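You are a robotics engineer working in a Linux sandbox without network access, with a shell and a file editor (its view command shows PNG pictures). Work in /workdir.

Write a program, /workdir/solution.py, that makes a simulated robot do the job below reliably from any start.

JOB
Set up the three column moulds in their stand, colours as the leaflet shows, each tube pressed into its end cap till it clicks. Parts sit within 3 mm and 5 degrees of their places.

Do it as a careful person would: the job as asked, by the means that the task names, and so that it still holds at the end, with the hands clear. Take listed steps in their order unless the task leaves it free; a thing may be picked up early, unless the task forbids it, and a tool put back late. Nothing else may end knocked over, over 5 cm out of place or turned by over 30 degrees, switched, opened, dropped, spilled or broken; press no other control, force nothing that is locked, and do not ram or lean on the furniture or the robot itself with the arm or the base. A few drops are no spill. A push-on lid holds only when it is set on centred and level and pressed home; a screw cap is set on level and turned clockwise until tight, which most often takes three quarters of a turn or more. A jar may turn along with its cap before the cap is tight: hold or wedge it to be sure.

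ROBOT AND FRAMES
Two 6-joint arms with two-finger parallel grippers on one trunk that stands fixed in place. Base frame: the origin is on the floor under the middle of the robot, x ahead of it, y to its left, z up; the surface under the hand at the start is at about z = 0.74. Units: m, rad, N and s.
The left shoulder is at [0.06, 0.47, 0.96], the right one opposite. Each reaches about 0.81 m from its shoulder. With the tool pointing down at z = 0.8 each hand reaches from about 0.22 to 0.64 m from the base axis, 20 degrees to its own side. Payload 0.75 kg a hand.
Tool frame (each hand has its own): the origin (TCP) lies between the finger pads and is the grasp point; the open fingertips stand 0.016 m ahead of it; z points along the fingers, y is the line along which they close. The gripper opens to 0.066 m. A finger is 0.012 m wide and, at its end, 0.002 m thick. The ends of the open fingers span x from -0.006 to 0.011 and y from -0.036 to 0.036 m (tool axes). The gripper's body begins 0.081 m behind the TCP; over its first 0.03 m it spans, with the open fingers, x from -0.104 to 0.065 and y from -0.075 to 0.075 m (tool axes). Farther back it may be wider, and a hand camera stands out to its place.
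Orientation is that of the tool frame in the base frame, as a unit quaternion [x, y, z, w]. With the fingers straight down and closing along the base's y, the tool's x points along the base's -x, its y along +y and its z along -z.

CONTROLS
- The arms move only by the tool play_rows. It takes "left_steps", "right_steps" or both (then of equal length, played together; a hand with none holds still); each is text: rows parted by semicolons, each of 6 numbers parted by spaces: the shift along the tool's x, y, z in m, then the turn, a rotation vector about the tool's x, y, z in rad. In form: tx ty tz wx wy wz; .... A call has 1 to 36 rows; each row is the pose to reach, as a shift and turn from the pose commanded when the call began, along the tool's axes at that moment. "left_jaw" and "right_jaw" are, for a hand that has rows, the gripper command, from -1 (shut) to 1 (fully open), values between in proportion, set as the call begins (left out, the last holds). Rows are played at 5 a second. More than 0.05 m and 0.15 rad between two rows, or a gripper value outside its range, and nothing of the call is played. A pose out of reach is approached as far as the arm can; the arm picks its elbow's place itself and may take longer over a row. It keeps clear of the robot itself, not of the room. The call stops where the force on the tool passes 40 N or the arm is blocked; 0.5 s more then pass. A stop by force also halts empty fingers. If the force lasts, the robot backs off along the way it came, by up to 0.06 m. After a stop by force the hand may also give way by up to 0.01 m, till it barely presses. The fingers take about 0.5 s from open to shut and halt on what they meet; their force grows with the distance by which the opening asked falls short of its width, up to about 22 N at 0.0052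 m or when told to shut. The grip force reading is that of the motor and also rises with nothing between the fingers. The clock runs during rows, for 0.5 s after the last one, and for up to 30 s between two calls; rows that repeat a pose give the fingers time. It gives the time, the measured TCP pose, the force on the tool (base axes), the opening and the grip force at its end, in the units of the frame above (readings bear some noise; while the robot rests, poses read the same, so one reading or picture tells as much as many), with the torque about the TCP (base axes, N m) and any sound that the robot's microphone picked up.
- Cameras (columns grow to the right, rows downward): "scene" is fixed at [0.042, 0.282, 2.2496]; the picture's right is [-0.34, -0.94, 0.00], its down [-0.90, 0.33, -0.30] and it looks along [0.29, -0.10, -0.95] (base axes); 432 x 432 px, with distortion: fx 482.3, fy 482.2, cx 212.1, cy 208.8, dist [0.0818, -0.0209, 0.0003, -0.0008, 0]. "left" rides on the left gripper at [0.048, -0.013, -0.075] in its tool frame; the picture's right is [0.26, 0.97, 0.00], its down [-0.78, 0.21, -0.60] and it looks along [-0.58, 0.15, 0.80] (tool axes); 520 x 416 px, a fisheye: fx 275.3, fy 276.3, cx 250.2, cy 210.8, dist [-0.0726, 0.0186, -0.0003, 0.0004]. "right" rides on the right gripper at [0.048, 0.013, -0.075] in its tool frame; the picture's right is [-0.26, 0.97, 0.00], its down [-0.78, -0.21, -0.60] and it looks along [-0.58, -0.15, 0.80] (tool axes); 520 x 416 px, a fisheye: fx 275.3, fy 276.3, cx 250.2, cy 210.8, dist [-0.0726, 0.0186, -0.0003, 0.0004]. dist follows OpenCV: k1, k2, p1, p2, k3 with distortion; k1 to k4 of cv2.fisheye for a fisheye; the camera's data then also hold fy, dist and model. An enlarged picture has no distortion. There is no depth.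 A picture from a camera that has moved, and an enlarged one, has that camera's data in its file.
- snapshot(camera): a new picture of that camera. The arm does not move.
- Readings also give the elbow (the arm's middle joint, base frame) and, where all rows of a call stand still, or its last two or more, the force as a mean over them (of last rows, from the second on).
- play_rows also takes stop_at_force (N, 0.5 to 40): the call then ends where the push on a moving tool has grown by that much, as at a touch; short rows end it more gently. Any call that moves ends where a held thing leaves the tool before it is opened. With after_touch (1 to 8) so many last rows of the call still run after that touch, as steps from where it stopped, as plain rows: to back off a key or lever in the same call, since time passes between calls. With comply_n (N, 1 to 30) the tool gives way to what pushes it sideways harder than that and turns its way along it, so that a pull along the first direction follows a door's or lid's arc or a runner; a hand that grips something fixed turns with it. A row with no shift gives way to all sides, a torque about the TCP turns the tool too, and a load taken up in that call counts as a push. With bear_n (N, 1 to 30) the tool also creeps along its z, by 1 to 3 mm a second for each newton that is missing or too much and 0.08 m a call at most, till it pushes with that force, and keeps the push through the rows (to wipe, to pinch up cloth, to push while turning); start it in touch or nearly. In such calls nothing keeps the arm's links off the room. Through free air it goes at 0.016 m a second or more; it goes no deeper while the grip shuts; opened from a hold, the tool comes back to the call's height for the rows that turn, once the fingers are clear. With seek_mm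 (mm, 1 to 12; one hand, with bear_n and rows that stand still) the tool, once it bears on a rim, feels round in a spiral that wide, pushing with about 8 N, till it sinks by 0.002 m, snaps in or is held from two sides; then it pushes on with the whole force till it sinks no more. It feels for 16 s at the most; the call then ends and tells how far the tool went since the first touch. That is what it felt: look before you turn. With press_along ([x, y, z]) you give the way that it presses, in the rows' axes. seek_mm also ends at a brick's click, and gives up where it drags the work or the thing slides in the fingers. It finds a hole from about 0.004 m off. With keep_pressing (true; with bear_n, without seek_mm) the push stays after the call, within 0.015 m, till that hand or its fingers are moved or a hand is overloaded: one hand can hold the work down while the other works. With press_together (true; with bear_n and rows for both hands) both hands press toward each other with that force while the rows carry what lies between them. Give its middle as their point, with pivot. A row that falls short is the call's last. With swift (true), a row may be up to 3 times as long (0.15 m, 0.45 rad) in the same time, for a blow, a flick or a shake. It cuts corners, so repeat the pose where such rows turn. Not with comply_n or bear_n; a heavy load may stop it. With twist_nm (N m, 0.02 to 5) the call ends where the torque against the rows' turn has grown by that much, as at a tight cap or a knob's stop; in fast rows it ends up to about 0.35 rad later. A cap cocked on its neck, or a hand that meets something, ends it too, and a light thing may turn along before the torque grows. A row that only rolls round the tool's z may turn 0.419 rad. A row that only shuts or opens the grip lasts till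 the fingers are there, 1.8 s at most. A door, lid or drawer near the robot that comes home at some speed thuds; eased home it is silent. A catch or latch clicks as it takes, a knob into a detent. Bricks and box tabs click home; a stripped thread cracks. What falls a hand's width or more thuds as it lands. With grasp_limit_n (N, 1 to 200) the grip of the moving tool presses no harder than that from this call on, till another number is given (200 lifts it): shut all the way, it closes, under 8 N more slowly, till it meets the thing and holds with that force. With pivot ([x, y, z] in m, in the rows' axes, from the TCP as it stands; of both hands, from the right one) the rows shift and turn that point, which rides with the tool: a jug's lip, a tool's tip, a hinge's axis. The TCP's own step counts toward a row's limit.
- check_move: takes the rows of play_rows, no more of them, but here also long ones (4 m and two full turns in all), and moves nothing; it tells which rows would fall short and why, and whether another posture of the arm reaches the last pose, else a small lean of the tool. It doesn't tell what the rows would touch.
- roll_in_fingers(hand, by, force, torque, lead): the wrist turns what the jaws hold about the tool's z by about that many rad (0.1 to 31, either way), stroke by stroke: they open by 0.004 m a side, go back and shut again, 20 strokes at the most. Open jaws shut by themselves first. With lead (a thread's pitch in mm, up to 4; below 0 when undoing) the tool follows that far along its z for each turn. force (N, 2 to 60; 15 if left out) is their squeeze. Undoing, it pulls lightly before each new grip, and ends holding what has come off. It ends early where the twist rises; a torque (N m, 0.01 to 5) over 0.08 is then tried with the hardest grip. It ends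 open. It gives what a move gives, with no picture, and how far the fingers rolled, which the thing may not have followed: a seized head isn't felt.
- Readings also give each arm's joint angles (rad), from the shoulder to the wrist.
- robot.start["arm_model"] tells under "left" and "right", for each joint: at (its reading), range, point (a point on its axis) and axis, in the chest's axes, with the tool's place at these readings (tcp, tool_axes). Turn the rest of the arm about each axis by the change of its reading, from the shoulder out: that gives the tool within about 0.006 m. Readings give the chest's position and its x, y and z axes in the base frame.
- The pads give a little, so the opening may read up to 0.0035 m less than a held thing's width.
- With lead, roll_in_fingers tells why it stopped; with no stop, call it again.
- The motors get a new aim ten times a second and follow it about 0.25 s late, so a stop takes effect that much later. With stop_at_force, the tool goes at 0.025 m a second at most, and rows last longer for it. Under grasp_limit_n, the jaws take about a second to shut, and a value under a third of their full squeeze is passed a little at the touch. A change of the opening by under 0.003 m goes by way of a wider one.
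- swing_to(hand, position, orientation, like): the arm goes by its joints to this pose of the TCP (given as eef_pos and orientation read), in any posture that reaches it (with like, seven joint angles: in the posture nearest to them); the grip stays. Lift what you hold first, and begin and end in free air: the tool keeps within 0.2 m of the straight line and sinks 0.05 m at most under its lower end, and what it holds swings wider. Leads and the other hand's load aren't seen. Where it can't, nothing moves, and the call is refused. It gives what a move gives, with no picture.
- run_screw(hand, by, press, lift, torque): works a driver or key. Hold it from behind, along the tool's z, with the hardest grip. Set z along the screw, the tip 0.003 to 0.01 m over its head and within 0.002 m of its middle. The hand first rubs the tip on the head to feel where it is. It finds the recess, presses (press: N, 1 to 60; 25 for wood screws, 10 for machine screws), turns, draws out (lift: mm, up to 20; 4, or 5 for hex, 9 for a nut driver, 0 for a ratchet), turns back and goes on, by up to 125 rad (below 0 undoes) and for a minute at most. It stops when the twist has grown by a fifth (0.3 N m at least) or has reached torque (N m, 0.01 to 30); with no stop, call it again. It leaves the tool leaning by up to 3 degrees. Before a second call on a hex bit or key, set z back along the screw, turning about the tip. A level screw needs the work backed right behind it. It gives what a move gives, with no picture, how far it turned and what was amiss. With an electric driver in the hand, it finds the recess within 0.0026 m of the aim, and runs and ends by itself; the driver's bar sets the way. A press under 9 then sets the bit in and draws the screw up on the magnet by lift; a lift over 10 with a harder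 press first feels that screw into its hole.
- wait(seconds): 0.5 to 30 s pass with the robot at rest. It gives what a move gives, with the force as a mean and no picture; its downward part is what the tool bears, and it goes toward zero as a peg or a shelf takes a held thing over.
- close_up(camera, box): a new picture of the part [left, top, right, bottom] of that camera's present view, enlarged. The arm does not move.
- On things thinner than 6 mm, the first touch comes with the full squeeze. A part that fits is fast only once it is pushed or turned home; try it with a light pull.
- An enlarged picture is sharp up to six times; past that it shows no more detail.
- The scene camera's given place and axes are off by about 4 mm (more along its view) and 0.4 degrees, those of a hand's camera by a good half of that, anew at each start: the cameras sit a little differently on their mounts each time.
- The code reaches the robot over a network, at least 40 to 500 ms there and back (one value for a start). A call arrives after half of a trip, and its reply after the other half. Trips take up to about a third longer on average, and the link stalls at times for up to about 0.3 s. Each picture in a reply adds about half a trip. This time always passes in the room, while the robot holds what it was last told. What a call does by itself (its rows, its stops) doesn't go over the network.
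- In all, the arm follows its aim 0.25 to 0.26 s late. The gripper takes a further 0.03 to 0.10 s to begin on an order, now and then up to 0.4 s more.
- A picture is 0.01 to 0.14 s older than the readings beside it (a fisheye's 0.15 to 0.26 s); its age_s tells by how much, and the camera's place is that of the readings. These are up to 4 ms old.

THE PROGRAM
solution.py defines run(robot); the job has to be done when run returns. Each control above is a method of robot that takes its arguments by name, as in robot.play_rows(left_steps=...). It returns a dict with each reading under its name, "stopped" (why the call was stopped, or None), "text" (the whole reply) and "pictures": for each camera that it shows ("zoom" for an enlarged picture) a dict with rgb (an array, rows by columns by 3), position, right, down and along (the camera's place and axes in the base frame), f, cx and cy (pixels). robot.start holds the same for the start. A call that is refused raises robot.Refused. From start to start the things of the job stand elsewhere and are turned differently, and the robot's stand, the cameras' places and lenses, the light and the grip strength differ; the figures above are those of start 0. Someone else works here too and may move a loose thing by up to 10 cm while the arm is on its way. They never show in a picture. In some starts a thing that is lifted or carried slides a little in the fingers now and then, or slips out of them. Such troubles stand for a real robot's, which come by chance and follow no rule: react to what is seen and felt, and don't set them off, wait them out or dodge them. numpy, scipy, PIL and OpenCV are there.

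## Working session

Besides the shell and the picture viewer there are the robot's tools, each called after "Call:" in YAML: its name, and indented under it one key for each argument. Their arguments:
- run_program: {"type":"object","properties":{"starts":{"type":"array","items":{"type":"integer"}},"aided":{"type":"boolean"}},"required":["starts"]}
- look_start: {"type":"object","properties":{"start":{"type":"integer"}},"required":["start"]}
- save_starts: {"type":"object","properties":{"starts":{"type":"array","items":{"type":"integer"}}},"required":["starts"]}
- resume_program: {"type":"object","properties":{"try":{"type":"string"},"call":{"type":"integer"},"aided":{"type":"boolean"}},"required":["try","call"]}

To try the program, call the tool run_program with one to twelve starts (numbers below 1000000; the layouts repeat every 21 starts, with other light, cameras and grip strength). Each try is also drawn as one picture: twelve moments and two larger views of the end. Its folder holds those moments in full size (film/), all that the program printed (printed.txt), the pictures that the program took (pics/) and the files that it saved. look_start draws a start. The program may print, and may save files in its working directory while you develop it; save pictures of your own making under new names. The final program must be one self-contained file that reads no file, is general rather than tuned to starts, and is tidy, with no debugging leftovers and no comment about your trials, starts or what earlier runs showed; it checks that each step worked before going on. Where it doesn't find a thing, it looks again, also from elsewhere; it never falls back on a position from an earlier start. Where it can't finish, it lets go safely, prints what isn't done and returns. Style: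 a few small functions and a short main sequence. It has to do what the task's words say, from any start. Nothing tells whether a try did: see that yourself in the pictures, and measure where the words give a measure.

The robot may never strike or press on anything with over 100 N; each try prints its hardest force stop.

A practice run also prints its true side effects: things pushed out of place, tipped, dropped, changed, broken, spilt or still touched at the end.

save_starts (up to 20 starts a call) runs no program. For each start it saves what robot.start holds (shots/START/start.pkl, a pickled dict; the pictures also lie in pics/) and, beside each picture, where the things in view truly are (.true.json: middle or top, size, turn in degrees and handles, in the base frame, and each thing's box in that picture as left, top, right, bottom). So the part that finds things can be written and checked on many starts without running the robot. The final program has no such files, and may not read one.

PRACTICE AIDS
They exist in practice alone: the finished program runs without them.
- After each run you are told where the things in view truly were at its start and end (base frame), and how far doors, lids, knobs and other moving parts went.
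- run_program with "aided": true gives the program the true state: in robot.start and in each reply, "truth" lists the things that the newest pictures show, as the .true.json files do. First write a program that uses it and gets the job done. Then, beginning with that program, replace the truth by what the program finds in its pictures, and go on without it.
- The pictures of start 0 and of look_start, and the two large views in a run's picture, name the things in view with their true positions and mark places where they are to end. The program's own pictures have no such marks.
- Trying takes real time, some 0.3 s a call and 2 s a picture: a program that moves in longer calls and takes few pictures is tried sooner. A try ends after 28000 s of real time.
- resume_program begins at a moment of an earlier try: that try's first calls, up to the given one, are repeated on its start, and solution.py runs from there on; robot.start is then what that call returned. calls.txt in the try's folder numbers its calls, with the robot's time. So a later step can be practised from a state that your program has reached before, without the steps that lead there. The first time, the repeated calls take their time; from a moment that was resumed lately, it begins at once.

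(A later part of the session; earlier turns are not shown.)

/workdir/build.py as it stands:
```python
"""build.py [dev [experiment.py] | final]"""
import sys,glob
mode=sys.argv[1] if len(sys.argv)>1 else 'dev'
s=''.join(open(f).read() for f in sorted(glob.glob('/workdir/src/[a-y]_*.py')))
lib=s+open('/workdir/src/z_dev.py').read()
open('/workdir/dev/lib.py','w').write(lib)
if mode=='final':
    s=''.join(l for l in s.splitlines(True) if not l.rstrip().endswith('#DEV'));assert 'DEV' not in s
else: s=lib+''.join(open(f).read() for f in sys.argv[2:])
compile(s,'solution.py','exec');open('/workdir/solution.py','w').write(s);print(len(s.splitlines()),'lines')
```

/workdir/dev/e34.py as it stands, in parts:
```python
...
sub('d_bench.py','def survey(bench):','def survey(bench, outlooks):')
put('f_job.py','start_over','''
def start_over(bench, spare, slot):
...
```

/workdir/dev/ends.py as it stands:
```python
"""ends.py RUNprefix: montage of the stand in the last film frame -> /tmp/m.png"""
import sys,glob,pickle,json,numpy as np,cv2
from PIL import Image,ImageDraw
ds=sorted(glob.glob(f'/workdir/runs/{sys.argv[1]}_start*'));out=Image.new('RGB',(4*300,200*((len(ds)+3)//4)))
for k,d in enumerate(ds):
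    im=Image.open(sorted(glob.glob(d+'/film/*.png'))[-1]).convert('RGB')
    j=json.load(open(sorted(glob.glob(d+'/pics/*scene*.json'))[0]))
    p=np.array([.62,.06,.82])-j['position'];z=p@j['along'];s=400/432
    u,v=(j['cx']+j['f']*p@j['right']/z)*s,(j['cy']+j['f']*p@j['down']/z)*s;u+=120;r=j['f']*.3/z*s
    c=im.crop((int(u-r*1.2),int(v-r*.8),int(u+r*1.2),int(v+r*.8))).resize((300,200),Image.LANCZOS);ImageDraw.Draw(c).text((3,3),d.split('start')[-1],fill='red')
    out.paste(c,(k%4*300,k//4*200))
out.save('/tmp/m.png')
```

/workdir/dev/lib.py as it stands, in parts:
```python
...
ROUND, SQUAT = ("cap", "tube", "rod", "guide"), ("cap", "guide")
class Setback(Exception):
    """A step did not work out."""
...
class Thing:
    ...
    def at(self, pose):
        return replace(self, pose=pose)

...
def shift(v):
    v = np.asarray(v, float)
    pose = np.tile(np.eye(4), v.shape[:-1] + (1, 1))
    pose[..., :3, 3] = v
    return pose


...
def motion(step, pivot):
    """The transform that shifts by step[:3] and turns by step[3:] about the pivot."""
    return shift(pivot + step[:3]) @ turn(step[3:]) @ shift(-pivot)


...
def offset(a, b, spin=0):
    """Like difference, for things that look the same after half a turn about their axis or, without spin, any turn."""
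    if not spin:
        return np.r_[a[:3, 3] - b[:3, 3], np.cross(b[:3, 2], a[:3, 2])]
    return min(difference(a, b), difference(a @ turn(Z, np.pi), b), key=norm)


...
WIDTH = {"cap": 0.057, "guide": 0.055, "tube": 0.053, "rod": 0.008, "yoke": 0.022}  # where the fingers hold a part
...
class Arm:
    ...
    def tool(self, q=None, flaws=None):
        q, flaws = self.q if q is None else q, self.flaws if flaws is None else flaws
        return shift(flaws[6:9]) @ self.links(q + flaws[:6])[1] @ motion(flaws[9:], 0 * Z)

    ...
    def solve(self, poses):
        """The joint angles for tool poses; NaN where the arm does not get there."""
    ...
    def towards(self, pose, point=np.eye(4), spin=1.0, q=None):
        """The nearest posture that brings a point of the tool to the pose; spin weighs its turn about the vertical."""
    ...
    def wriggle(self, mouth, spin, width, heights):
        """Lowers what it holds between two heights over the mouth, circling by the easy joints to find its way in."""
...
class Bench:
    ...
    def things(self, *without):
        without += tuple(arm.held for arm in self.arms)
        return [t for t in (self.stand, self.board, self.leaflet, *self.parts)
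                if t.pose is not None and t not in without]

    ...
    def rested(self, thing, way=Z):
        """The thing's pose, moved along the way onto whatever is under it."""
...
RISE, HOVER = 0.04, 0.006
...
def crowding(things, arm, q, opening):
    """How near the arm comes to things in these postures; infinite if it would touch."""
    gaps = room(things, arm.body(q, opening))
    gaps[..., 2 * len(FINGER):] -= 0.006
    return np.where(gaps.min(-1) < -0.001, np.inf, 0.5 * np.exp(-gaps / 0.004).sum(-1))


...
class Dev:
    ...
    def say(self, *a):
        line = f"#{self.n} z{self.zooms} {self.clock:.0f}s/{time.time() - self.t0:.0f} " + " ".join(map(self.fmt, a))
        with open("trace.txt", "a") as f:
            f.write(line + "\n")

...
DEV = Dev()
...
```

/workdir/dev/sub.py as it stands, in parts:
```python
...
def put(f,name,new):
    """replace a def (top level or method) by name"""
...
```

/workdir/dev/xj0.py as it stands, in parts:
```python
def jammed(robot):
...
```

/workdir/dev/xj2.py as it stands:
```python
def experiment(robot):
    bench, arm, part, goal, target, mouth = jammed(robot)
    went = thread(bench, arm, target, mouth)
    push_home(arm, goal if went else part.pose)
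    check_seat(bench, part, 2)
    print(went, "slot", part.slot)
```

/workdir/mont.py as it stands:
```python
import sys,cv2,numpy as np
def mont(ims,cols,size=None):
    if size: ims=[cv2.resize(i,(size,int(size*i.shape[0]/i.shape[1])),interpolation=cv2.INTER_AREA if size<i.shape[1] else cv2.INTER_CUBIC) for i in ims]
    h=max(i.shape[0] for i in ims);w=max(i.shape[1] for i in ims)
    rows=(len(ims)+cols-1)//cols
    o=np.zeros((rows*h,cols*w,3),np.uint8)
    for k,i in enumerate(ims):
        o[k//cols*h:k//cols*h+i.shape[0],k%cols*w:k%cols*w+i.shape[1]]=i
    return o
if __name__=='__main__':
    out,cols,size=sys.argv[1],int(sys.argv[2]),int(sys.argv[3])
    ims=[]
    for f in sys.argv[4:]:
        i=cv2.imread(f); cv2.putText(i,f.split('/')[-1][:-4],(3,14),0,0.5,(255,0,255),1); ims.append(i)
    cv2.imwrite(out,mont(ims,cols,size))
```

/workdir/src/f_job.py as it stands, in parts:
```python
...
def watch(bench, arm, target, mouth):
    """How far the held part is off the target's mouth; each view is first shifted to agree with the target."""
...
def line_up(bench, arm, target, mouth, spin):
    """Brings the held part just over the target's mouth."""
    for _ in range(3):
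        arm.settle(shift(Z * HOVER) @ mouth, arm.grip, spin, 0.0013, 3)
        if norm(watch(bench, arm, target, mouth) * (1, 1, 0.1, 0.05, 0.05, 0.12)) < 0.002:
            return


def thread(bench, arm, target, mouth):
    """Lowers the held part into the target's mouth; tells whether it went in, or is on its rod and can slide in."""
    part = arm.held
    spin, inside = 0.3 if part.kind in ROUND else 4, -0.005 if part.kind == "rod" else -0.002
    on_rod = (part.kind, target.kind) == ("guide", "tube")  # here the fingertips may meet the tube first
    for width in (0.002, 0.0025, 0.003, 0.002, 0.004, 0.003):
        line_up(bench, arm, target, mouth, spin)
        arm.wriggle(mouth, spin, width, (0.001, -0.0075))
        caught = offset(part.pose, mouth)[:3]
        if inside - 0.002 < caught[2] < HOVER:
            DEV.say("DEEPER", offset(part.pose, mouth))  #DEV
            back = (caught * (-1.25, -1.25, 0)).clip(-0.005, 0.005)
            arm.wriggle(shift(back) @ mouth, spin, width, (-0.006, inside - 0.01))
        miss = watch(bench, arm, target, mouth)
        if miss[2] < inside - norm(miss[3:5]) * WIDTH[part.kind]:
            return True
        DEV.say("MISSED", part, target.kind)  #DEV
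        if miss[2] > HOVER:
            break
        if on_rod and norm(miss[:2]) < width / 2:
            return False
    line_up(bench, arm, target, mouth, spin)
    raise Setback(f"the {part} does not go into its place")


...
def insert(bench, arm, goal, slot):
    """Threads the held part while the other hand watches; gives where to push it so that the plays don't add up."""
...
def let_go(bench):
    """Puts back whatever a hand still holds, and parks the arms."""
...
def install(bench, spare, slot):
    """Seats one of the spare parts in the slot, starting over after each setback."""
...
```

```bash
cd /workdir; python3 - <<'E'
import sys;sys.path.insert(0,'dev')
from sub import *
put('f_job.py','thread','''
def thread(bench, arm, target, mouth):
    """Lowers the held part till it is in the target's mouth; False for a guide that has to slide in by itself."""
    part = arm.held
    spin, inside = 0.3 if part.kind in ROUND else 4, -0.005 if part.kind == "rod" else -0.002
    for width in (0.002, 0.0025, 0.003, 0.002, 0.004, 0.003):
        line_up(bench, arm, target, mouth, spin)
        arm.wriggle(mouth, spin, width, (0.001, -0.0075))
        caught = offset(part.pose, mouth)[:3]
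        if inside - 0.002 < caught[2] < HOVER:
            DEV.say("DEEPER", offset(part.pose, mouth))  #DEV
            back = (caught * (-1.25, -1.25, 0)).clip(-0.004, 0.004)
            arm.wriggle(shift(back) @ mouth, spin, width, (-0.006, inside - 0.01))
        miss = watch(bench, arm, target, mouth)
        if miss[2] < inside - norm(miss[3:5]) * WIDTH[part.kind]:
            return True
        DEV.say("MISSED", part, target.kind)  #DEV
        if miss[2] > HOVER:
            break
        if (part.kind, target.kind) == ("guide", "tube") and norm(miss[:2]) < width:
            return False  # the fingertips rest on the tube's collar
    raise Setback(f"the {part} does not go into its place")
''')
open('dev/xj4.py','w').write('''def experiment(robot):
    bench, arm, part, goal, target, mouth = jammed(robot)
    level = bench.rested(part.at(shift((-0.06, -0.17, 0)) @ part.pose))
    posture = arm.solve(level @ inv(arm.grip))
    y = arm.tool(posture)[:3, 1]
    poses = [bench.rested(part.at(motion(np.r_[0, 0, 0, y * a], level[:3, 3]) @ level)) for a in (0, -0.5, 0.5)]
    costs = [crowding(bench.things(), arm, arm.towards(p, arm.grip, q=posture), arm.opening) for p in poses]
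    print(posture.round(2), costs)
    arm.source = poses[1 + np.argmax(costs[1:])], posture
    let_go(bench)
    part.pose = level
    install(bench, [part], 2)
    let_go(bench)
''')
E
python3 build.py dev dev/xj0.py dev/xj4.py
```

```text
1572 lines
```

Call:
resume_program:
  try: "041_start4020"
  call: 429

```text
start 4020: the program ran to its end; ended at 1291 s after 50 calls; force stops 0; side effects: none; picture: runs/047_start4020/film.png
truly, at the start (base frame, m): yoke middle [0.397, 0.02, 0.765], turned -90.0 degrees; end cap middle [0.397, 0.235, 0.761], turned -90.0 degrees; pull-through rod middle [0.359, -0.456, 0.815], turned 44.0 degrees; rod guide middle [0.577, -0.246, 0.759], turned -176.0 degrees; end cap middle [0.397, 0.321, 0.761], turned -90.0 degrees; pull-through rod middle [0.587, -0.486, 0.815], turned 161.0 degrees; rod guide middle [0.571, -0.337, 0.759], turned 15.0 degrees; end cap middle [0.409, 0.513, 0.752], turned 137.0 degrees; pull-through rod middle [0.557, -0.177, 0.824], turned -87.0 degrees; rod guide middle [0.316, -0.245, 0.755], turned 72.0 degrees; mould tube middle [0.542, 0.235, 0.804], turned 90.0 degrees; mould tube middle [0.542, 0.321, 0.804], turned 90.0 degrees; mould tube middle [0.509, 0.504, 0.795], turned 135.0 degrees; column mould board middle [0.482, 0.02, 0.749], turned -90.0 degrees; column stand middle [0.552, 0.02, 0.793], turned -90.0 degrees
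truly, at the end (base frame, m): yoke middle [0.552, 0.02, 0.823], turned -90.0 degrees; end cap middle [0.551, -0.052, 0.771], turned -159.0 degrees; pull-through rod middle [0.551, 0.094, 0.838], turned 155.0 degrees; rod guide middle [0.552, 0.093, 0.876], turned -114.0 degrees; end cap middle [0.552, 0.02, 0.771], turned -37.0 degrees; pull-through rod middle [0.552, 0.021, 0.838], turned -101.0 degrees; rod guide middle [0.552, 0.02, 0.876], turned -16.0 degrees; end cap middle [0.551, 0.093, 0.771], turned -133.0 degrees; pull-through rod middle [0.552, -0.052, 0.838], turned -47.0 degrees; rod guide middle [0.551, -0.052, 0.876], turned -91.0 degrees; mould tube middle [0.551, -0.052, 0.818], turned -9.0 degrees; mould tube middle [0.552, 0.02, 0.818], turned 117.0 degrees; mould tube middle [0.551, 0.093, 0.818], turned 126.0 degrees
[0.32 0.65 1.93 1.54 0.51 0.81] [array(1.08020094), array(0.18718441), array(inf)]
```

```bash
cd /workdir; d=$(ls -d runs/* | tail -1); echo $d; grep -vE 'steady| view | target ' $d/trace.txt | cut -c1-170
```

```text
runs/047_start4020
#5 z4 1137s/25 OFF yellow guide tube <-0.8 0.4 6.7|-0.1 -1.0 0.0> None
#5 z4 1137s/25 TIPS [[4.2, 4.3, 5.9], [6.6, 11.8, 12.1]] tool [0.27, 0.62, -0.74] [0.6, 0.71, 1.23, 0.64, 0.63, 2.06]
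#5 z4 1137s/25 travel left spare 2.97
#7 z4 1160s/36 travel right spare 0.16
#14 z4 1178s/53 travel right spare 4.25
#15 z4 1184s/57 plan yellow guide plan[1.6 right h26 lean32 goal (552.0 -52.0 865.4 t0.0)]
#15 z4 1184s/57 travel right spare 0.12
#18 z5 1194s/64 eyed yellow guide fit[(495.8 -218.4 751.6 t1.3) s0.80 n120] <4.6 3.2 2.2|0.9 -0.0 0.0>
#20 z6 1197s/68 eyed yellow guide fit[(494.7 -218.9 751.1 t1.1) s0.76 n111] <-1.1 -0.5 -0.4|-0.1 0.1 0.0>
#22 z6 1202s/70 shut 0.0528 <0.9 0.3 1.2|0.0 -0.3 0.1>
#23 z6 1204s/72 travel right spare 0.20
#24 z6 1209s/77 vantages 86
#24 z6 1209s/77 travel left spare 5.87
#27 z8 1217s/88 OFF yellow guide rod <-1.0 -4.3 18.2|-3.7 -1.6 -0.2> None
#30 z10 1222s/97 OFF yellow guide rod <0.3 -0.8 7.4|-0.1 0.1 0.0> None
#33 z12 1234s/112 OFF yellow guide rod <-0.8 0.1 -10.8|-0.0 0.3 -0.1> None
#36 z14 1240s/121 OFF yellow guide tube <-0.1 1.0 6.4|0.0 0.2 -0.2> None
#37 z14 1251s/133 DEEPER <1.2 0.7 -3.9|0.2 -0.4 0.0>
#40 z16 1259s/150 OFF yellow guide tube <-0.4 -0.2 -4.3|0.3 -1.3 -0.1> None
#41 z16 1264s/157 press 0.002 <-0.9 -0.2 4.6|0.2 -0.3 0.0>
#46 z18 1269s/167 PLACED yellow guide <-0.4 0.2 -0.1|0.0 -0.1 0.0> None
#46 z18 1269s/167 STATE
#46 z18 1269s/167 travel left spare 5.88
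#47 z18 1280s/172 travel right spare 0.21
#50 z19 1290s/178 DRIFT fit[(550.2 20.3 749.0 t0.0) s0.25 n-26] <-1.8 0.3 -0.0|-0.0 -0.0 0.2>
#50 z19 1290s/178 END {'wait': 1, 'close_up': 28, 'play_rows': 118}
```

```bash
cd /workdir; python3 build.py final; awk 'length>120' solution.py | wc -l; diff runs/036_start200/solution.py solution.py; rm -rf /tmp/src_048; cp -r src /tmp/src_048
```

```text
1383 lines
0
1220a1221,1228
> def line_up(bench, arm, target, mouth, spin):
>     """Brings the held part just over the target's mouth."""
>     for _ in range(3):
>         arm.settle(shift(Z * HOVER) @ mouth, arm.grip, spin, 0.0013, 3)
>         if norm(watch(bench, arm, target, mouth) * (1, 1, 0.1, 0.05, 0.05, 0.12)) < 0.002:
>             return
> 
> 
1222c1230
<     """Lines the held part up just over the target's mouth and lowers it till it has gone in."""
---
>     """Lowers the held part till it is in the target's mouth; False for a guide that has to slide in by itself."""
1226,1229c1234
<         for _ in range(3):
<             arm.settle(shift(Z * HOVER) @ mouth, arm.grip, spin, 0.0013, 3)
<             if norm(watch(bench, arm, target, mouth) * (1, 1, 0.1, 0.05, 0.05, 0.12)) < 0.002:
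<                 break
---
>         line_up(bench, arm, target, mouth, spin)
1231,1232c1236,1239
<         if inside - 0.002 < offset(part.pose, mouth)[2] < HOVER:
<             arm.wriggle(mouth, spin, width, (-0.006, inside - 0.01))
---
>         caught = offset(part.pose, mouth)[:3]
>         if inside - 0.002 < caught[2] < HOVER:
>             back = (caught * (-1.25, -1.25, 0)).clip(-0.004, 0.004)
>             arm.wriggle(shift(back) @ mouth, spin, width, (-0.006, inside - 0.01))
1235c1242
<             return
---
>             return True
1237a1245,1246
>         if (part.kind, target.kind) == ("guide", "tube") and norm(miss[:2]) < width:
>             return False  # the fingertips rest on the tube's collar
1257c1266,1267
<         thread(bench, arm, target, mouth)
---
>         if not thread(bench, arm, target, mouth):
>             return arm.held.pose
1288a1299,1312
> def put_back(bench, arm):
>     """Sets the held part down where it was; askew, if it has turned in the fingers and the hand can't right it."""
>     pose, posture = arm.source
>     if crowding(bench.things(), arm, arm.towards(pose, arm.grip, q=posture), arm.opening) == np.inf:
>         askew = arm.tool(posture) @ arm.grip
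>         then, now = (surface(arm.held.at(p))[:, 2].min() for p in (pose, askew))
>         pose = shift(Z * (then - now)) @ askew
>     carry(bench, arm, pose, posture)
>     with suppress(Setback):
>         set_down(arm, pose)
>     if arm.held:
>         release(arm)
> 
> 
1295,1296c1319
<                 carry(bench, arm, *arm.source)
<                 set_down(arm, arm.source[0])
---
>                 put_back(bench, arm)
```

Call:
run_program:
  starts: [5000,5001,5002,5003,5004,5005,5006,5007,5008,5009,5010,5011]

```text
start 5000: the program ran to its end; ended at 1416 s after 536 calls; force stops 0; side effects: none; picture: runs/048_start5000/film.png
truly, at the start (base frame, m): yoke middle [0.347, 0.12, 0.765], turned -90.0 degrees; end cap middle [0.347, 0.335, 0.761], turned -90.0 degrees; pull-through rod middle [0.555, -0.146, 0.824], turned -37.0 degrees; rod guide middle [0.341, -0.095, 0.759], turned 129.0 degrees; end cap middle [0.347, 0.421, 0.761], turned -90.0 degrees; pull-through rod middle [0.442, -0.269, 0.824], turned 57.0 degrees; rod guide middle [0.31, -0.28, 0.759], turned 64.0 degrees; end cap middle [0.378, 0.562, 0.758], turned 89.0 degrees; pull-through rod middle [0.569, -0.371, 0.815], turned -101.0 degrees; rod guide middle [0.416, -0.368, 0.75], turned 128.0 degrees; mould tube middle [0.492, 0.335, 0.804], turned 90.0 degrees; mould tube middle [0.492, 0.421, 0.804], turned 90.0 degrees; mould tube middle [0.512, 0.62, 0.766], turned 1.0 degrees; column mould board middle [0.432, 0.12, 0.749], turned -90.0 degrees; column stand middle [0.502, 0.12, 0.793], turned -90.0 degrees; leaflet middle [0.73, 0.086, 0.873], turned -90.0 degrees
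truly, at the end (base frame, m): yoke middle [0.502, 0.12, 0.823], turned -90.0 degrees; end cap middle [0.503, 0.048, 0.771], turned 81.0 degrees; pull-through rod middle [0.502, 0.192, 0.838], turned 19.0 degrees; rod guide middle [0.501, 0.192, 0.876], turned 154.0 degrees; end cap middle [0.502, 0.12, 0.771], turned -69.0 degrees; pull-through rod middle [0.503, 0.12, 0.838], turned 154.0 degrees; rod guide middle [0.502, 0.12, 0.876], turned 104.0 degrees; end cap middle [0.501, 0.192, 0.771], turned -113.0 degrees; pull-through rod middle [0.503, 0.047, 0.838], turned -76.0 degrees; rod guide middle [0.503, 0.048, 0.876], turned -92.0 degrees; mould tube middle [0.503, 0.048, 0.818], turned 34.0 degrees; mould tube middle [0.502, 0.12, 0.818], turned 25.0 degrees; mould tube middle [0.501, 0.192, 0.818], turned -35.0 degrees
Trying again: the yellow rod has left the fingers.

start 5001: the program ran to its end; ended at 1179 s after 465 calls; force stops 0; side effects: none; picture: runs/048_start5001/film.png
truly, at the start (base frame, m): yoke middle [0.397, 0.02, 0.765], turned -90.0 degrees; end cap middle [0.397, 0.235, 0.761], turned -90.0 degrees; pull-through rod middle [0.591, -0.265, 0.824], turned -108.0 degrees; rod guide middle [0.592, -0.361, 0.759], turned 11.0 degrees; end cap middle [0.397, 0.321, 0.761], turned -90.0 degrees; pull-through rod middle [0.515, -0.391, 0.824], turned 50.0 degrees; rod guide middle [0.367, -0.247, 0.759], turned -12.0 degrees; end cap middle [0.406, 0.455, 0.759], turned 8.0 degrees; pull-through rod middle [0.336, -0.461, 0.815], turned -108.0 degrees; rod guide middle [0.31, -0.364, 0.754], turned -96.0 degrees; mould tube middle [0.542, 0.235, 0.804], turned 90.0 degrees; mould tube middle [0.542, 0.321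, 0.804], turned 90.0 degrees; mould tube middle [0.469, 0.534, 0.766], turned -158.0 degrees; column mould board middle [0.482, 0.02, 0.749], turned -90.0 degrees; column stand middle [0.552, 0.02, 0.793], turned -90.0 degrees
truly, at the end (base frame, m): yoke middle [0.552, 0.019, 0.823], turned -90.0 degrees; end cap middle [0.552, -0.052, 0.771], turned -137.0 degrees; pull-through rod middle [0.551, 0.091, 0.838], turned -38.0 degrees; rod guide middle [0.551, 0.091, 0.876], turned 81.0 degrees; end cap middle [0.552, 0.019, 0.771], turned 147.0 degrees; pull-through rod middle [0.552, 0.019, 0.838], turned -9.0 degrees; rod guide middle [0.552, 0.019, 0.876], turned -143.0 degrees; end cap middle [0.552, 0.092, 0.771], turned -56.0 degrees; pull-through rod middle [0.552, -0.053, 0.838], turned 179.0 degrees; rod guide middle [0.552, -0.052, 0.876], turned 154.0 degrees; mould tube middle [0.552, -0.052, 0.818], turned 21.0 degrees; mould tube middle [0.552, 0.019, 0.818], turned -3.0 degrees; mould tube middle [0.552, 0.092, 0.818], turned -154.0 degrees

start 5002: the program ran to its end; ended at 1447 s after 504 calls; force stops 0; side effects: none; picture: runs/048_start5002/film.png
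truly, at the start (base frame, m): yoke middle [0.397, 0.02, 0.765], turned -90.0 degrees; end cap middle [0.397, 0.235, 0.761], turned -90.0 degrees; pull-through rod middle [0.577, -0.378, 0.824], turned -94.0 degrees; rod guide middle [0.494, -0.201, 0.759], turned 147.0 degrees; end cap middle [0.397, 0.321, 0.761], turned -90.0 degrees; pull-through rod middle [0.303, -0.334, 0.815], turned 157.0 degrees; rod guide middle [0.368, -0.469, 0.75], turned -103.0 degrees; end cap middle [0.422, 0.45, 0.76], turned -81.0 degrees; pull-through rod middle [0.497, -0.327, 0.824], turned -13.0 degrees; rod guide middle [0.345, -0.187, 0.759], turned -117.0 degrees; mould tube middle [0.542, 0.235, 0.804], turned 90.0 degrees; mould tube middle [0.542, 0.321, 0.804], turned 90.0 degrees; mould tube middle [0.586, 0.523, 0.766], turned 6.0 degrees; column mould board middle [0.482, 0.02, 0.749], turned -90.0 degrees; column stand middle [0.552, 0.02, 0.793], turned -90.0 degrees
truly, at the end (base frame, m): yoke middle [0.553, 0.018, 0.823], turned -90.0 degrees; end cap middle [0.553, -0.053, 0.771], turned -39.0 degrees; pull-through rod middle [0.554, 0.09, 0.838], turned -154.0 degrees; rod guide middle [0.553, 0.09, 0.876], turned 178.0 degrees; end cap middle [0.553, 0.018, 0.771], turned 146.0 degrees; pull-through rod middle [0.554, 0.018, 0.838], turned 58.0 degrees; rod guide middle [0.554, 0.018, 0.876], turned 168.0 degrees; end cap middle [0.553, 0.09, 0.771], turned -165.0 degrees; pull-through rod middle [0.554, -0.053, 0.838], turned 57.0 degrees; rod guide middle [0.554, -0.054, 0.876], turned 53.0 degrees; mould tube middle [0.553, -0.053, 0.818], turned -10.0 degrees; mould tube middle [0.553, 0.018, 0.818], turned -1.0 degrees; mould tube middle [0.553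, 0.09, 0.818], turned 17.0 degrees
Trying again: the white tube is not where it was.

start 5003: the program ran to its end; ended at 1199 s after 460 calls; force stops 0; side effects: none; picture: runs/048_start5003/film.png
truly, at the start (base frame, m): yoke middle [0.397, -0.03, 0.765], turned -90.0 degrees; end cap middle [0.397, 0.185, 0.761], turned -90.0 degrees; pull-through rod middle [0.487, -0.32, 0.824], turned 179.0 degrees; rod guide middle [0.389, -0.336, 0.759], turned -40.0 degrees; end cap middle [0.397, 0.271, 0.761], turned -90.0 degrees; pull-through rod middle [0.586, -0.346, 0.824], turned -77.0 degrees; rod guide middle [0.412, -0.549, 0.75], turned 152.0 degrees; end cap middle [0.528, 0.468, 0.752], turned -23.0 degrees; pull-through rod middle [0.468, -0.444, 0.824], turned 79.0 degrees; rod guide middle [0.397, -0.245, 0.759], turned -90.0 degrees; mould tube middle [0.542, 0.185, 0.804], turned 90.0 degrees; mould tube middle [0.542, 0.271, 0.804], turned 90.0 degrees; mould tube middle [0.531, 0.361, 0.804], turned 0.0 degrees; column mould board middle [0.482, -0.03, 0.749], turned -90.0 degrees; column stand middle [0.552, -0.03, 0.793], turned -90.0 degrees
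truly, at the end (base frame, m): yoke middle [0.551, -0.031, 0.823], turned -90.0 degrees; end cap middle [0.55, -0.102, 0.771], turned -128.0 degrees; pull-through rod middle [0.551, 0.042, 0.838], turned -80.0 degrees; rod guide middle [0.551, 0.041, 0.876], turned -149.0 degrees; end cap middle [0.551, -0.031, 0.771], turned 159.0 degrees; pull-through rod middle [0.551, -0.031, 0.838], turned -17.0 degrees; rod guide middle [0.551, -0.031, 0.876], turned 61.0 degrees; end cap middle [0.551, 0.042, 0.771], turned 80.0 degrees; pull-through rod middle [0.55, -0.101, 0.838], turned 148.0 degrees; rod guide middle [0.55, -0.101, 0.876], turned -20.0 degrees; mould tube middle [0.55, -0.102, 0.818], turned 30.0 degrees; mould tube middle [0.551, -0.031, 0.818], turned -9.0 degrees; mould tube middle [0.551, 0.042, 0.818], turned -99.0 degrees

start 5004: the program ran to its end; ended at 1082 s after 437 calls; force stops 0; side effects: none; picture: runs/048_start5004/film.png
truly, at the start (base frame, m): yoke middle [0.397, 0.02, 0.765], turned -90.0 degrees; end cap middle [0.397, 0.235, 0.761], turned -90.0 degrees; pull-through rod middle [0.491, -0.393, 0.824], turned 149.0 degrees; rod guide middle [0.622, -0.307, 0.759], turned 114.0 degrees; end cap middle [0.397, 0.321, 0.761], turned -90.0 degrees; pull-through rod middle [0.615, -0.459, 0.815], turned 66.0 degrees; rod guide middle [0.321, -0.366, 0.756], turned 8.0 degrees; end cap middle [0.397, 0.407, 0.761], turned -90.0 degrees; pull-through rod middle [0.345, -0.215, 0.824], turned -93.0 degrees; rod guide middle [0.424, -0.296, 0.759], turned 104.0 degrees; mould tube middle [0.542, 0.235, 0.804], turned 90.0 degrees; mould tube middle [0.542, 0.321, 0.804], turned 90.0 degrees; mould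 tube middle [0.635, 0.527, 0.795], turned -167.0 degrees; column mould board middle [0.482, 0.02, 0.749], turned -90.0 degrees; column stand middle [0.552, 0.02, 0.793], turned -90.0 degrees
truly, at the end (base frame, m): yoke middle [0.552, 0.02, 0.823], turned -90.0 degrees; end cap middle [0.553, -0.052, 0.771], turned -164.0 degrees; pull-through rod middle [0.553, 0.093, 0.838], turned -114.0 degrees; rod guide middle [0.553, 0.092, 0.876], turned 134.0 degrees; end cap middle [0.552, 0.02, 0.771], turned 149.0 degrees; pull-through rod middle [0.551, 0.02, 0.838], turned 177.0 degrees; rod guide middle [0.552, 0.019, 0.876], turned -96.0 degrees; end cap middle [0.553, 0.092, 0.771], turned 104.0 degrees; pull-through rod middle [0.554, -0.05, 0.838], turned -10.0 degrees; rod guide middle [0.553, -0.051, 0.876], turned -146.0 degrees; mould tube middle [0.553, -0.052, 0.818], turned -9.0 degrees; mould tube middle [0.552, 0.02, 0.818], turned 121.0 degrees; mould tube middle [0.553, 0.092, 0.818], turned 152.0 degrees

start 5005: the program ran to its end; ended at 1279 s after 505 calls; force stops 0; side effects: none; picture: runs/048_start5005/film.png
truly, at the start (base frame, m): yoke middle [0.447, 0.07, 0.765], turned -90.0 degrees; end cap middle [0.447, 0.285, 0.761], turned -90.0 degrees; pull-through rod middle [0.393, -0.343, 0.824], turned 8.0 degrees; rod guide middle [0.458, -0.419, 0.75], turned 74.0 degrees; end cap middle [0.447, 0.371, 0.761], turned -90.0 degrees; pull-through rod middle [0.352, -0.133, 0.815], turned 178.0 degrees; rod guide middle [0.661, -0.438, 0.75], turned -163.0 degrees; end cap middle [0.481, 0.506, 0.759], turned 175.0 degrees; pull-through rod middle [0.626, -0.156, 0.824], turned -138.0 degrees; rod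 guide middle [0.359, 0.064, 0.751], turned 90.0 degrees; mould tube middle [0.592, 0.285, 0.804], turned 90.0 degrees; mould tube middle [0.592, 0.371, 0.804], turned 90.0 degrees; mould tube middle [0.666, 0.575, 0.795], turned -154.0 degrees; column mould board middle [0.532, 0.07, 0.749], turned -90.0 degrees; column stand middle [0.602, 0.07, 0.793], turned -90.0 degrees
truly, at the end (base frame, m): yoke middle [0.603, 0.07, 0.823], turned -90.0 degrees; end cap middle [0.602, -0.002, 0.771], turned -130.0 degrees; pull-through rod middle [0.604, 0.144, 0.838], turned 78.0 degrees; rod guide middle [0.604, 0.143, 0.876], turned 164.0 degrees; end cap middle [0.603, 0.069, 0.771], turned -30.0 degrees; pull-through rod middle [0.603, 0.068, 0.838], turned -111.0 degrees; rod guide middle [0.603, 0.069, 0.876], turned -174.0 degrees; end cap middle [0.604, 0.143, 0.771], turned 33.0 degrees; pull-through rod middle [0.602, -0.001, 0.838], turned -76.0 degrees; rod guide middle [0.602, -0.001, 0.876], turned 120.0 degrees; mould tube middle [0.602, -0.002, 0.818], turned 1.0 degrees; mould tube middle [0.603, 0.069, 0.818], turned 101.0 degrees; mould tube middle [0.604, 0.143, 0.818], turned 145.0 degrees

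start 5006: the program ran to its end; ended at 1170 s after 437 calls; force stops 0; side effects: none; picture: runs/048_start5006/film.png
truly, at the start (base frame, m): yoke middle [0.397, 0.02, 0.765], turned -90.0 degrees; end cap middle [0.397, 0.235, 0.761], turned -90.0 degrees; pull-through rod middle [0.305, -0.13, 0.815], turned 160.0 degrees; rod guide middle [0.607, -0.299, 0.759], turned 174.0 degrees; end cap middle [0.397, 0.321, 0.761], turned -90.0 degrees; pull-through rod middle [0.35, -0.373, 0.824], turned -72.0 degrees; rod guide middle [0.477, -0.42, 0.756], turned -146.0 degrees; end cap middle [0.364, 0.405, 0.761], turned 163.0 degrees; pull-through rod middle [0.45, -0.184, 0.824], turned 118.0 degrees; rod guide middle [0.381, -0.302, 0.759], turned -172.0 degrees; mould tube middle [0.542, 0.235, 0.804], turned 90.0 degrees; mould tube middle [0.514, 0.37, 0.804], turned -50.0 degrees; mould tube middle [0.42, 0.549, 0.795], turned 10.0 degrees; column mould board middle [0.482, 0.02, 0.749], turned -90.0 degrees; column stand middle [0.552, 0.02, 0.793], turned -90.0 degrees
truly, at the end (base frame, m): yoke middle [0.552, 0.019, 0.823], turned -90.0 degrees; end cap middle [0.552, -0.053, 0.771], turned -138.0 degrees; pull-through rod middle [0.551, 0.09, 0.838], turned -169.0 degrees; rod guide middle [0.55, 0.091, 0.876], turned -126.0 degrees; end cap middle [0.552, 0.018, 0.771], turned 147.0 degrees; pull-through rod middle [0.551, 0.018, 0.838], turned -166.0 degrees; rod guide middle [0.551, 0.018, 0.876], turned -36.0 degrees; end cap middle [0.551, 0.091, 0.771], turned 55.0 degrees; pull-through rod middle [0.552, -0.053, 0.838], turned 87.0 degrees; rod guide middle [0.551, -0.054, 0.876], turned 48.0 degrees; mould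 tube middle [0.552, -0.053, 0.818], turned 21.0 degrees; mould tube middle [0.552, 0.018, 0.818], turned -159.0 degrees; mould tube middle [0.551, 0.091, 0.818], turned -121.0 degrees

start 5007: the program ran to its end; ended at 1201 s after 481 calls; force stops 0; side effects: none; picture: runs/048_start5007/film.png
truly, at the start (base frame, m): yoke middle [0.397, 0.02, 0.765], turned -90.0 degrees; end cap middle [0.397, 0.235, 0.761], turned -90.0 degrees; pull-through rod middle [0.359, -0.456, 0.815], turned 44.0 degrees; rod guide middle [0.577, -0.246, 0.759], turned -176.0 degrees; end cap middle [0.397, 0.321, 0.761], turned -90.0 degrees; pull-through rod middle [0.587, -0.486, 0.815], turned 161.0 degrees; rod guide middle [0.571, -0.337, 0.759], turned 15.0 degrees; end cap middle [0.409, 0.513, 0.752], turned 137.0 degrees; pull-through rod middle [0.557, -0.177, 0.824], turned -87.0 degrees; rod guide middle [0.316, -0.245, 0.755], turned 72.0 degrees; mould tube middle [0.542, 0.235, 0.804], turned 90.0 degrees; mould tube middle [0.542, 0.321, 0.804], turned 90.0 degrees; mould tube middle [0.509, 0.504, 0.795], turned 135.0 degrees; column mould board middle [0.482, 0.02, 0.749], turned -90.0 degrees; column stand middle [0.552, 0.02, 0.793], turned -90.0 degrees
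truly, at the end (base frame, m): yoke middle [0.552, 0.02, 0.823], turned -90.0 degrees; end cap middle [0.552, -0.051, 0.771], turned -167.0 degrees; pull-through rod middle [0.553, 0.092, 0.838], turned -18.0 degrees; rod guide middle [0.553, 0.092, 0.876], turned -115.0 degrees; end cap middle [0.553, 0.02, 0.771], turned -31.0 degrees; pull-through rod middle [0.554, 0.021, 0.838], turned -59.0 degrees; rod guide middle [0.553, 0.021, 0.876], turned -55.0 degrees; end cap middle [0.552, 0.092, 0.771], turned -125.0 degrees; pull-through rod middle [0.552, -0.051, 0.838], turned -106.0 degrees; rod guide middle [0.551, -0.051, 0.876], turned -36.0 degrees; mould tube middle [0.551, -0.051, 0.818], turned -10.0 degrees; mould tube middle [0.553, 0.02, 0.818], turned 121.0 degrees; mould tube middle [0.552, 0.092, 0.818], turned 122.0 degrees

start 5008: the program ran to its end; ended at 1421 s after 504 calls; force stops 0; side effects: none; picture: runs/048_start5008/film.png
truly, at the start (base frame, m): yoke middle [0.447, 0.07, 0.765], turned -90.0 degrees; end cap middle [0.447, 0.285, 0.761], turned -90.0 degrees; pull-through rod middle [0.556, -0.411, 0.815], turned 51.0 degrees; rod guide middle [0.427, -0.423, 0.75], turned 137.0 degrees; end cap middle [0.447, 0.371, 0.761], turned -90.0 degrees; pull-through rod middle [0.526, -0.137, 0.824], turned -98.0 degrees; rod guide middle [0.372, -0.271, 0.757], turned -104.0 degrees; end cap middle [0.481, 0.498, 0.761], turned 36.0 degrees; pull-through rod middle [0.663, -0.122, 0.824], turned 77.0 degrees; rod guide middle [0.36, 0.019, 0.754], turned 72.0 degrees; mould tube middle [0.585, 0.273, 0.804], turned -83.0 degrees; mould tube middle [0.592, 0.371, 0.804], turned 90.0 degrees; mould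 tube middle [0.613, 0.458, 0.804], turned -77.0 degrees; column mould board middle [0.532, 0.07, 0.749], turned -90.0 degrees; column stand middle [0.602, 0.07, 0.793], turned -90.0 degrees
truly, at the end (base frame, m): yoke middle [0.601, 0.069, 0.823], turned -90.0 degrees; end cap middle [0.602, -0.002, 0.771], turned -139.0 degrees; pull-through rod middle [0.599, 0.141, 0.838], turned 130.0 degrees; rod guide middle [0.6, 0.141, 0.876], turned -135.0 degrees; end cap middle [0.601, 0.069, 0.771], turned 163.0 degrees; pull-through rod middle [0.601, 0.069, 0.838], turned -42.0 degrees; rod guide middle [0.6, 0.069, 0.876], turned 24.0 degrees; end cap middle [0.6, 0.141, 0.771], turned -12.0 degrees; pull-through rod middle [0.601, -0.002, 0.838], turned 116.0 degrees; rod guide middle [0.602, -0.001, 0.876], turned 110.0 degrees; mould tube middle [0.602, -0.002, 0.818], turned 178.0 degrees; mould tube middle [0.601, 0.069, 0.818], turned 15.0 degrees; mould tube middle [0.6, 0.141, 0.818], turned -106.0 degrees

start 5009: the program ran to its end; ended at 1324 s after 517 calls; force stops 0; side effects: none; picture: runs/048_start5009/film.png
truly, at the start (base frame, m): yoke middle [0.347, 0.07, 0.765], turned -90.0 degrees; end cap middle [0.347, 0.285, 0.761], turned -90.0 degrees; pull-through rod middle [0.428, -0.248, 0.824], turned 146.0 degrees; rod guide middle [0.426, -0.174, 0.759], turned -174.0 degrees; end cap middle [0.347, 0.371, 0.761], turned -90.0 degrees; pull-through rod middle [0.326, -0.246, 0.824], turned 25.0 degrees; rod guide middle [0.323, -0.34, 0.759], turned -111.0 degrees; end cap middle [0.339, 0.483, 0.761], turned -61.0 degrees; pull-through rod middle [0.55, -0.158, 0.824], turned -88.0 degrees; rod guide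 middle [0.568, -0.289, 0.759], turned -41.0 degrees; mould tube middle [0.492, 0.285, 0.804], turned 90.0 degrees; mould tube middle [0.492, 0.371, 0.804], turned 90.0 degrees; mould tube middle [0.473, 0.478, 0.804], turned 48.0 degrees; column mould board middle [0.432, 0.07, 0.749], turned -90.0 degrees; column stand middle [0.502, 0.07, 0.793], turned -90.0 degrees
truly, at the end (base frame, m): yoke middle [0.502, 0.071, 0.823], turned -90.0 degrees; end cap middle [0.503, -0.001, 0.771], turned 103.0 degrees; pull-through rod middle [0.5, 0.141, 0.838], turned 77.0 degrees; rod guide middle [0.501, 0.141, 0.876], turned -135.0 degrees; end cap middle [0.501, 0.071, 0.771], turned 148.0 degrees; pull-through rod middle [0.501, 0.072, 0.838], turned 123.0 degrees; rod guide middle [0.5, 0.071, 0.876], turned 129.0 degrees; end cap middle [0.501, 0.142, 0.771], turned 126.0 degrees; pull-through rod middle [0.502, 0.0, 0.838], turned -53.0 degrees; rod guide middle [0.502, -0.001, 0.876], turned -51.0 degrees; mould tube middle [0.503, -0.001, 0.818], turned 12.0 degrees; mould tube middle [0.501, 0.071, 0.818], turned 31.0 degrees; mould tube middle [0.501, 0.142, 0.818], turned -6.0 degrees
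Trying again: the purple rod is not in its place.

start 5010: the program ran to its end; ended at 1254 s after 471 calls; force stops 0; side effects: none; picture: runs/048_start5010/film.png
truly, at the start (base frame, m): yoke middle [0.397, 0.12, 0.765], turned -90.0 degrees; end cap middle [0.397, 0.335, 0.761], turned -90.0 degrees; pull-through rod middle [0.523, -0.097, 0.824], turned 80.0 degrees; rod guide middle [0.366, -0.177, 0.759], turned 145.0 degrees; end cap middle [0.397, 0.421, 0.761], turned -90.0 degrees; pull-through rod middle [0.425, -0.382, 0.815], turned -36.0 degrees; rod guide middle [0.644, -0.242, 0.756], turned -168.0 degrees; end cap middle [0.396, 0.529, 0.761], turned -28.0 degrees; pull-through rod middle [0.61, -0.146, 0.824], turned -179.0 degrees; rod guide middle [0.316, -0.086, 0.755], turned -90.0 degrees; mould tube middle [0.542, 0.335, 0.804], turned 90.0 degrees; mould tube middle [0.542, 0.421, 0.804], turned 90.0 degrees; mould tube middle [0.542, 0.507, 0.804], turned 90.0 degrees; column mould board middle [0.482, 0.12, 0.749], turned -90.0 degrees; column stand middle [0.552, 0.12, 0.793], turned -90.0 degrees
truly, at the end (base frame, m): yoke middle [0.551, 0.12, 0.823], turned -90.0 degrees; end cap middle [0.551, 0.048, 0.771], turned 150.0 degrees; pull-through rod middle [0.551, 0.192, 0.838], turned 149.0 degrees; rod guide middle [0.55, 0.192, 0.876], turned 105.0 degrees; end cap middle [0.551, 0.12, 0.771], turned 160.0 degrees; pull-through rod middle [0.551, 0.12, 0.838], turned -96.0 degrees; rod guide middle [0.552, 0.12, 0.876], turned -180.0 degrees; end cap middle [0.55, 0.191, 0.771], turned 172.0 degrees; pull-through rod middle [0.55, 0.049, 0.838], turned -103.0 degrees; rod guide middle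 [0.55, 0.049, 0.876], turned 139.0 degrees; mould tube middle [0.551, 0.048, 0.818], turned 33.0 degrees; mould tube middle [0.551, 0.12, 0.818], turned 22.0 degrees; mould tube middle [0.55, 0.192, 0.818], turned 30.0 degrees

start 5011: the program ran to its end; ended at 1244 s after 471 calls; force stops 0; side effects: none; picture: runs/048_start5011/film.png
truly, at the start (base frame, m): yoke middle [0.397, 0.12, 0.765], turned -90.0 degrees; end cap middle [0.371, 0.33, 0.761], turned 6.0 degrees; pull-through rod middle [0.4, -0.089, 0.824], turned -176.0 degrees; rod guide middle [0.31, -0.104, 0.754], turned -147.0 degrees; end cap middle [0.395, 0.459, 0.761], turned -176.0 degrees; pull-through rod middle [0.602, -0.412, 0.752], turned 175.0 degrees; rod guide middle [0.467, -0.224, 0.759], turned -176.0 degrees; end cap middle [0.427, 0.568, 0.757], turned 95.0 degrees; pull-through rod middle [0.61, -0.092, 0.824], turned -94.0 degrees; rod guide middle [0.615, -0.166, 0.759], turned 93.0 degrees; mould tube middle [0.542, 0.335, 0.804], turned 90.0 degrees; mould tube middle [0.542, 0.421, 0.804], turned 90.0 degrees; mould tube middle [0.59, 0.535, 0.804], turned 101.0 degrees; column mould board middle [0.482, 0.12, 0.749], turned -90.0 degrees; column stand middle [0.552, 0.12, 0.793], turned -90.0 degrees
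truly, at the end (base frame, m): yoke middle [0.553, 0.12, 0.823], turned -90.0 degrees; end cap middle [0.553, 0.048, 0.771], turned 168.0 degrees; pull-through rod middle [0.554, 0.192, 0.838], turned -146.0 degrees; rod guide middle [0.553, 0.192, 0.876], turned -157.0 degrees; end cap middle [0.553, 0.12, 0.771], turned 60.0 degrees; pull-through rod middle [0.554, 0.12, 0.838], turned 69.0 degrees; rod guide middle [0.553, 0.12, 0.876], turned -157.0 degrees; end cap middle [0.553, 0.192, 0.771], turned -121.0 degrees; pull-through rod middle [0.554, 0.048, 0.838], turned -125.0 degrees; rod guide middle [0.554, 0.048, 0.876], turned 72.0 degrees; mould tube middle [0.553, 0.048, 0.818], turned 20.0 degrees; mould tube middle [0.553, 0.12, 0.818], turned 28.0 degrees; mould tube middle [0.553, 0.192, 0.818], turned 42.0 degrees
```

```bash
cd /workdir; python3 dev/ends.py 048; cmp solution.py runs/048_start5000/solution.py && echo same; grep -nE 'DEV|open\(|pickle|truth' solution.py | head
```

```text
same
```

View /tmp/m.png

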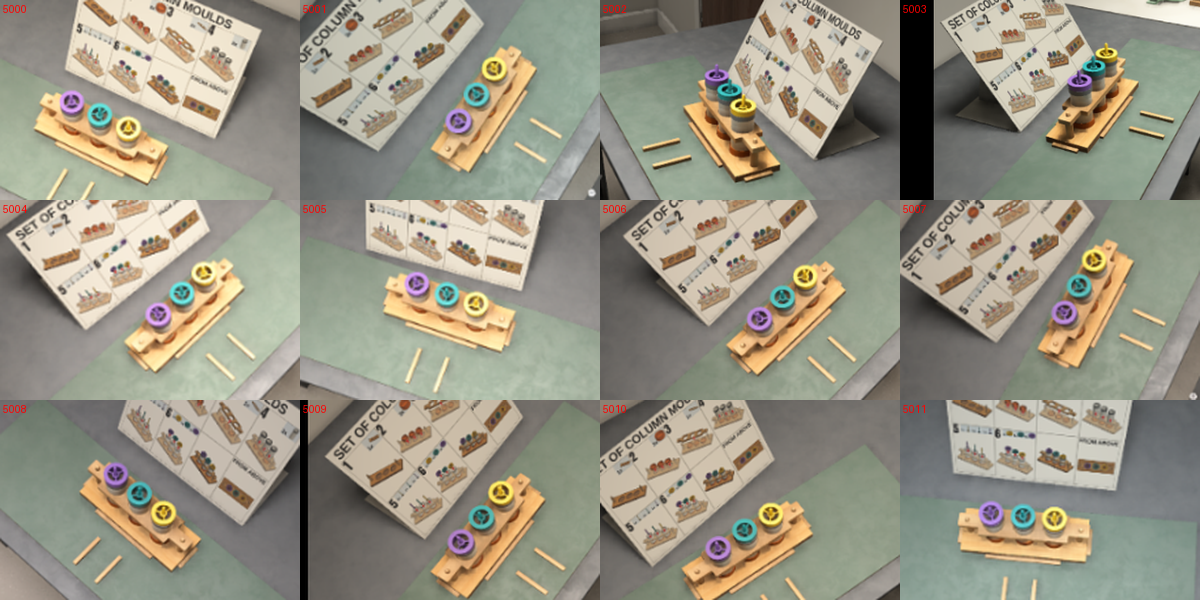

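```bash
cd /workdir; python3 - <<'E'
import glob,json,numpy as np
for s in (5009,5002):
    out=''
    for f in sorted(glob.glob(f'runs/048_start{s}/pics/*_zoom.json'),key=lambda f:int(f.split('/')[-1].split('_')[0])):
        j=json.load(open(f));n=int(f.split('/')[-1].split('_')[0])
        if n>60: out+=f"{n}{'S' if j['position'][2]>1.3 or np.allclose(j['position'],json.load(open(f'runs/048_start{s}/pics/000_scene.json'))['position']) else ''} "
    i=out.find('S ',200);print(s,out[max(0,i-90):i+160])
    print([w for w in out.split() if w.endswith('S')])
E
python3 mont.py /tmp/m.png 4 400 runs/048_start5002/film/0[0-7]*.png
```

```text
5009 44 245 250 251 255 258 266 267 269 270 273 274 277 278 280 281 286 287 293 295 303 304 305S 307 308 309S 311 312 313S 318 319 320S 325S 326S 327S 328S 329S 330S 331S 332S 333S 334S 335S 336S 337S 338S 340S 341S 342S 345S 346S 347S 348S 349S 350S 351S
['65S', '305S', '309S', '313S', '320S', '325S', '326S', '327S', '328S', '329S', '330S', '331S', '332S', '333S', '334S', '335S', '336S', '337S', '338S', '340S', '341S', '342S', '345S', '346S', '347S', '348S', '349S', '350S', '351S', '353S', '354S', '355S', '356S', '357S', '361S', '362S', '363S', '364S', '365S', '366S', '367S', '368S', '369S', '370S', '372S', '373S']
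5002 24 226 227 229 230 236 237 240 242 248 249 253 254 256 257 259 260 262 263 270 271 275 282S 283S 284S 285S 286S 287S 288S 289S 290S 291S 292S 293S 294S 296S 297S 298S 299S 300S 301S 304 306 319 321 328 329 332 333 335 336 338 339 341 342 347 348 354 
['93S', '282S', '283S', '284S', '285S', '286S', '287S', '288S', '289S', '290S', '291S', '292S', '293S', '294S', '296S', '297S', '298S', '299S', '300S', '301S', '365S', '371S', '376S', '383S', '397S']
```

View /tmp/m.png

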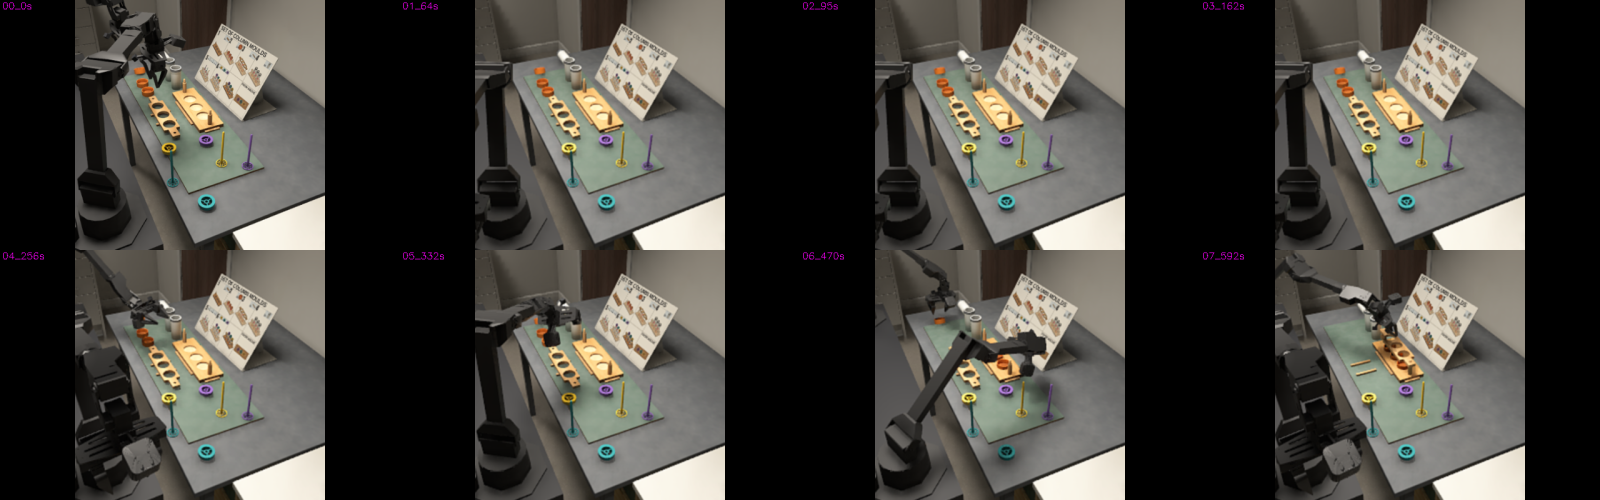

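```bash
cd /workdir; python3 mont.py /tmp/m.png 4 400 runs/048_start5009/pics/{307,308,311,312,318,319,320}_zoom.png runs/048_start5002/pics/275_zoom.png
```

```text
(no output)
```

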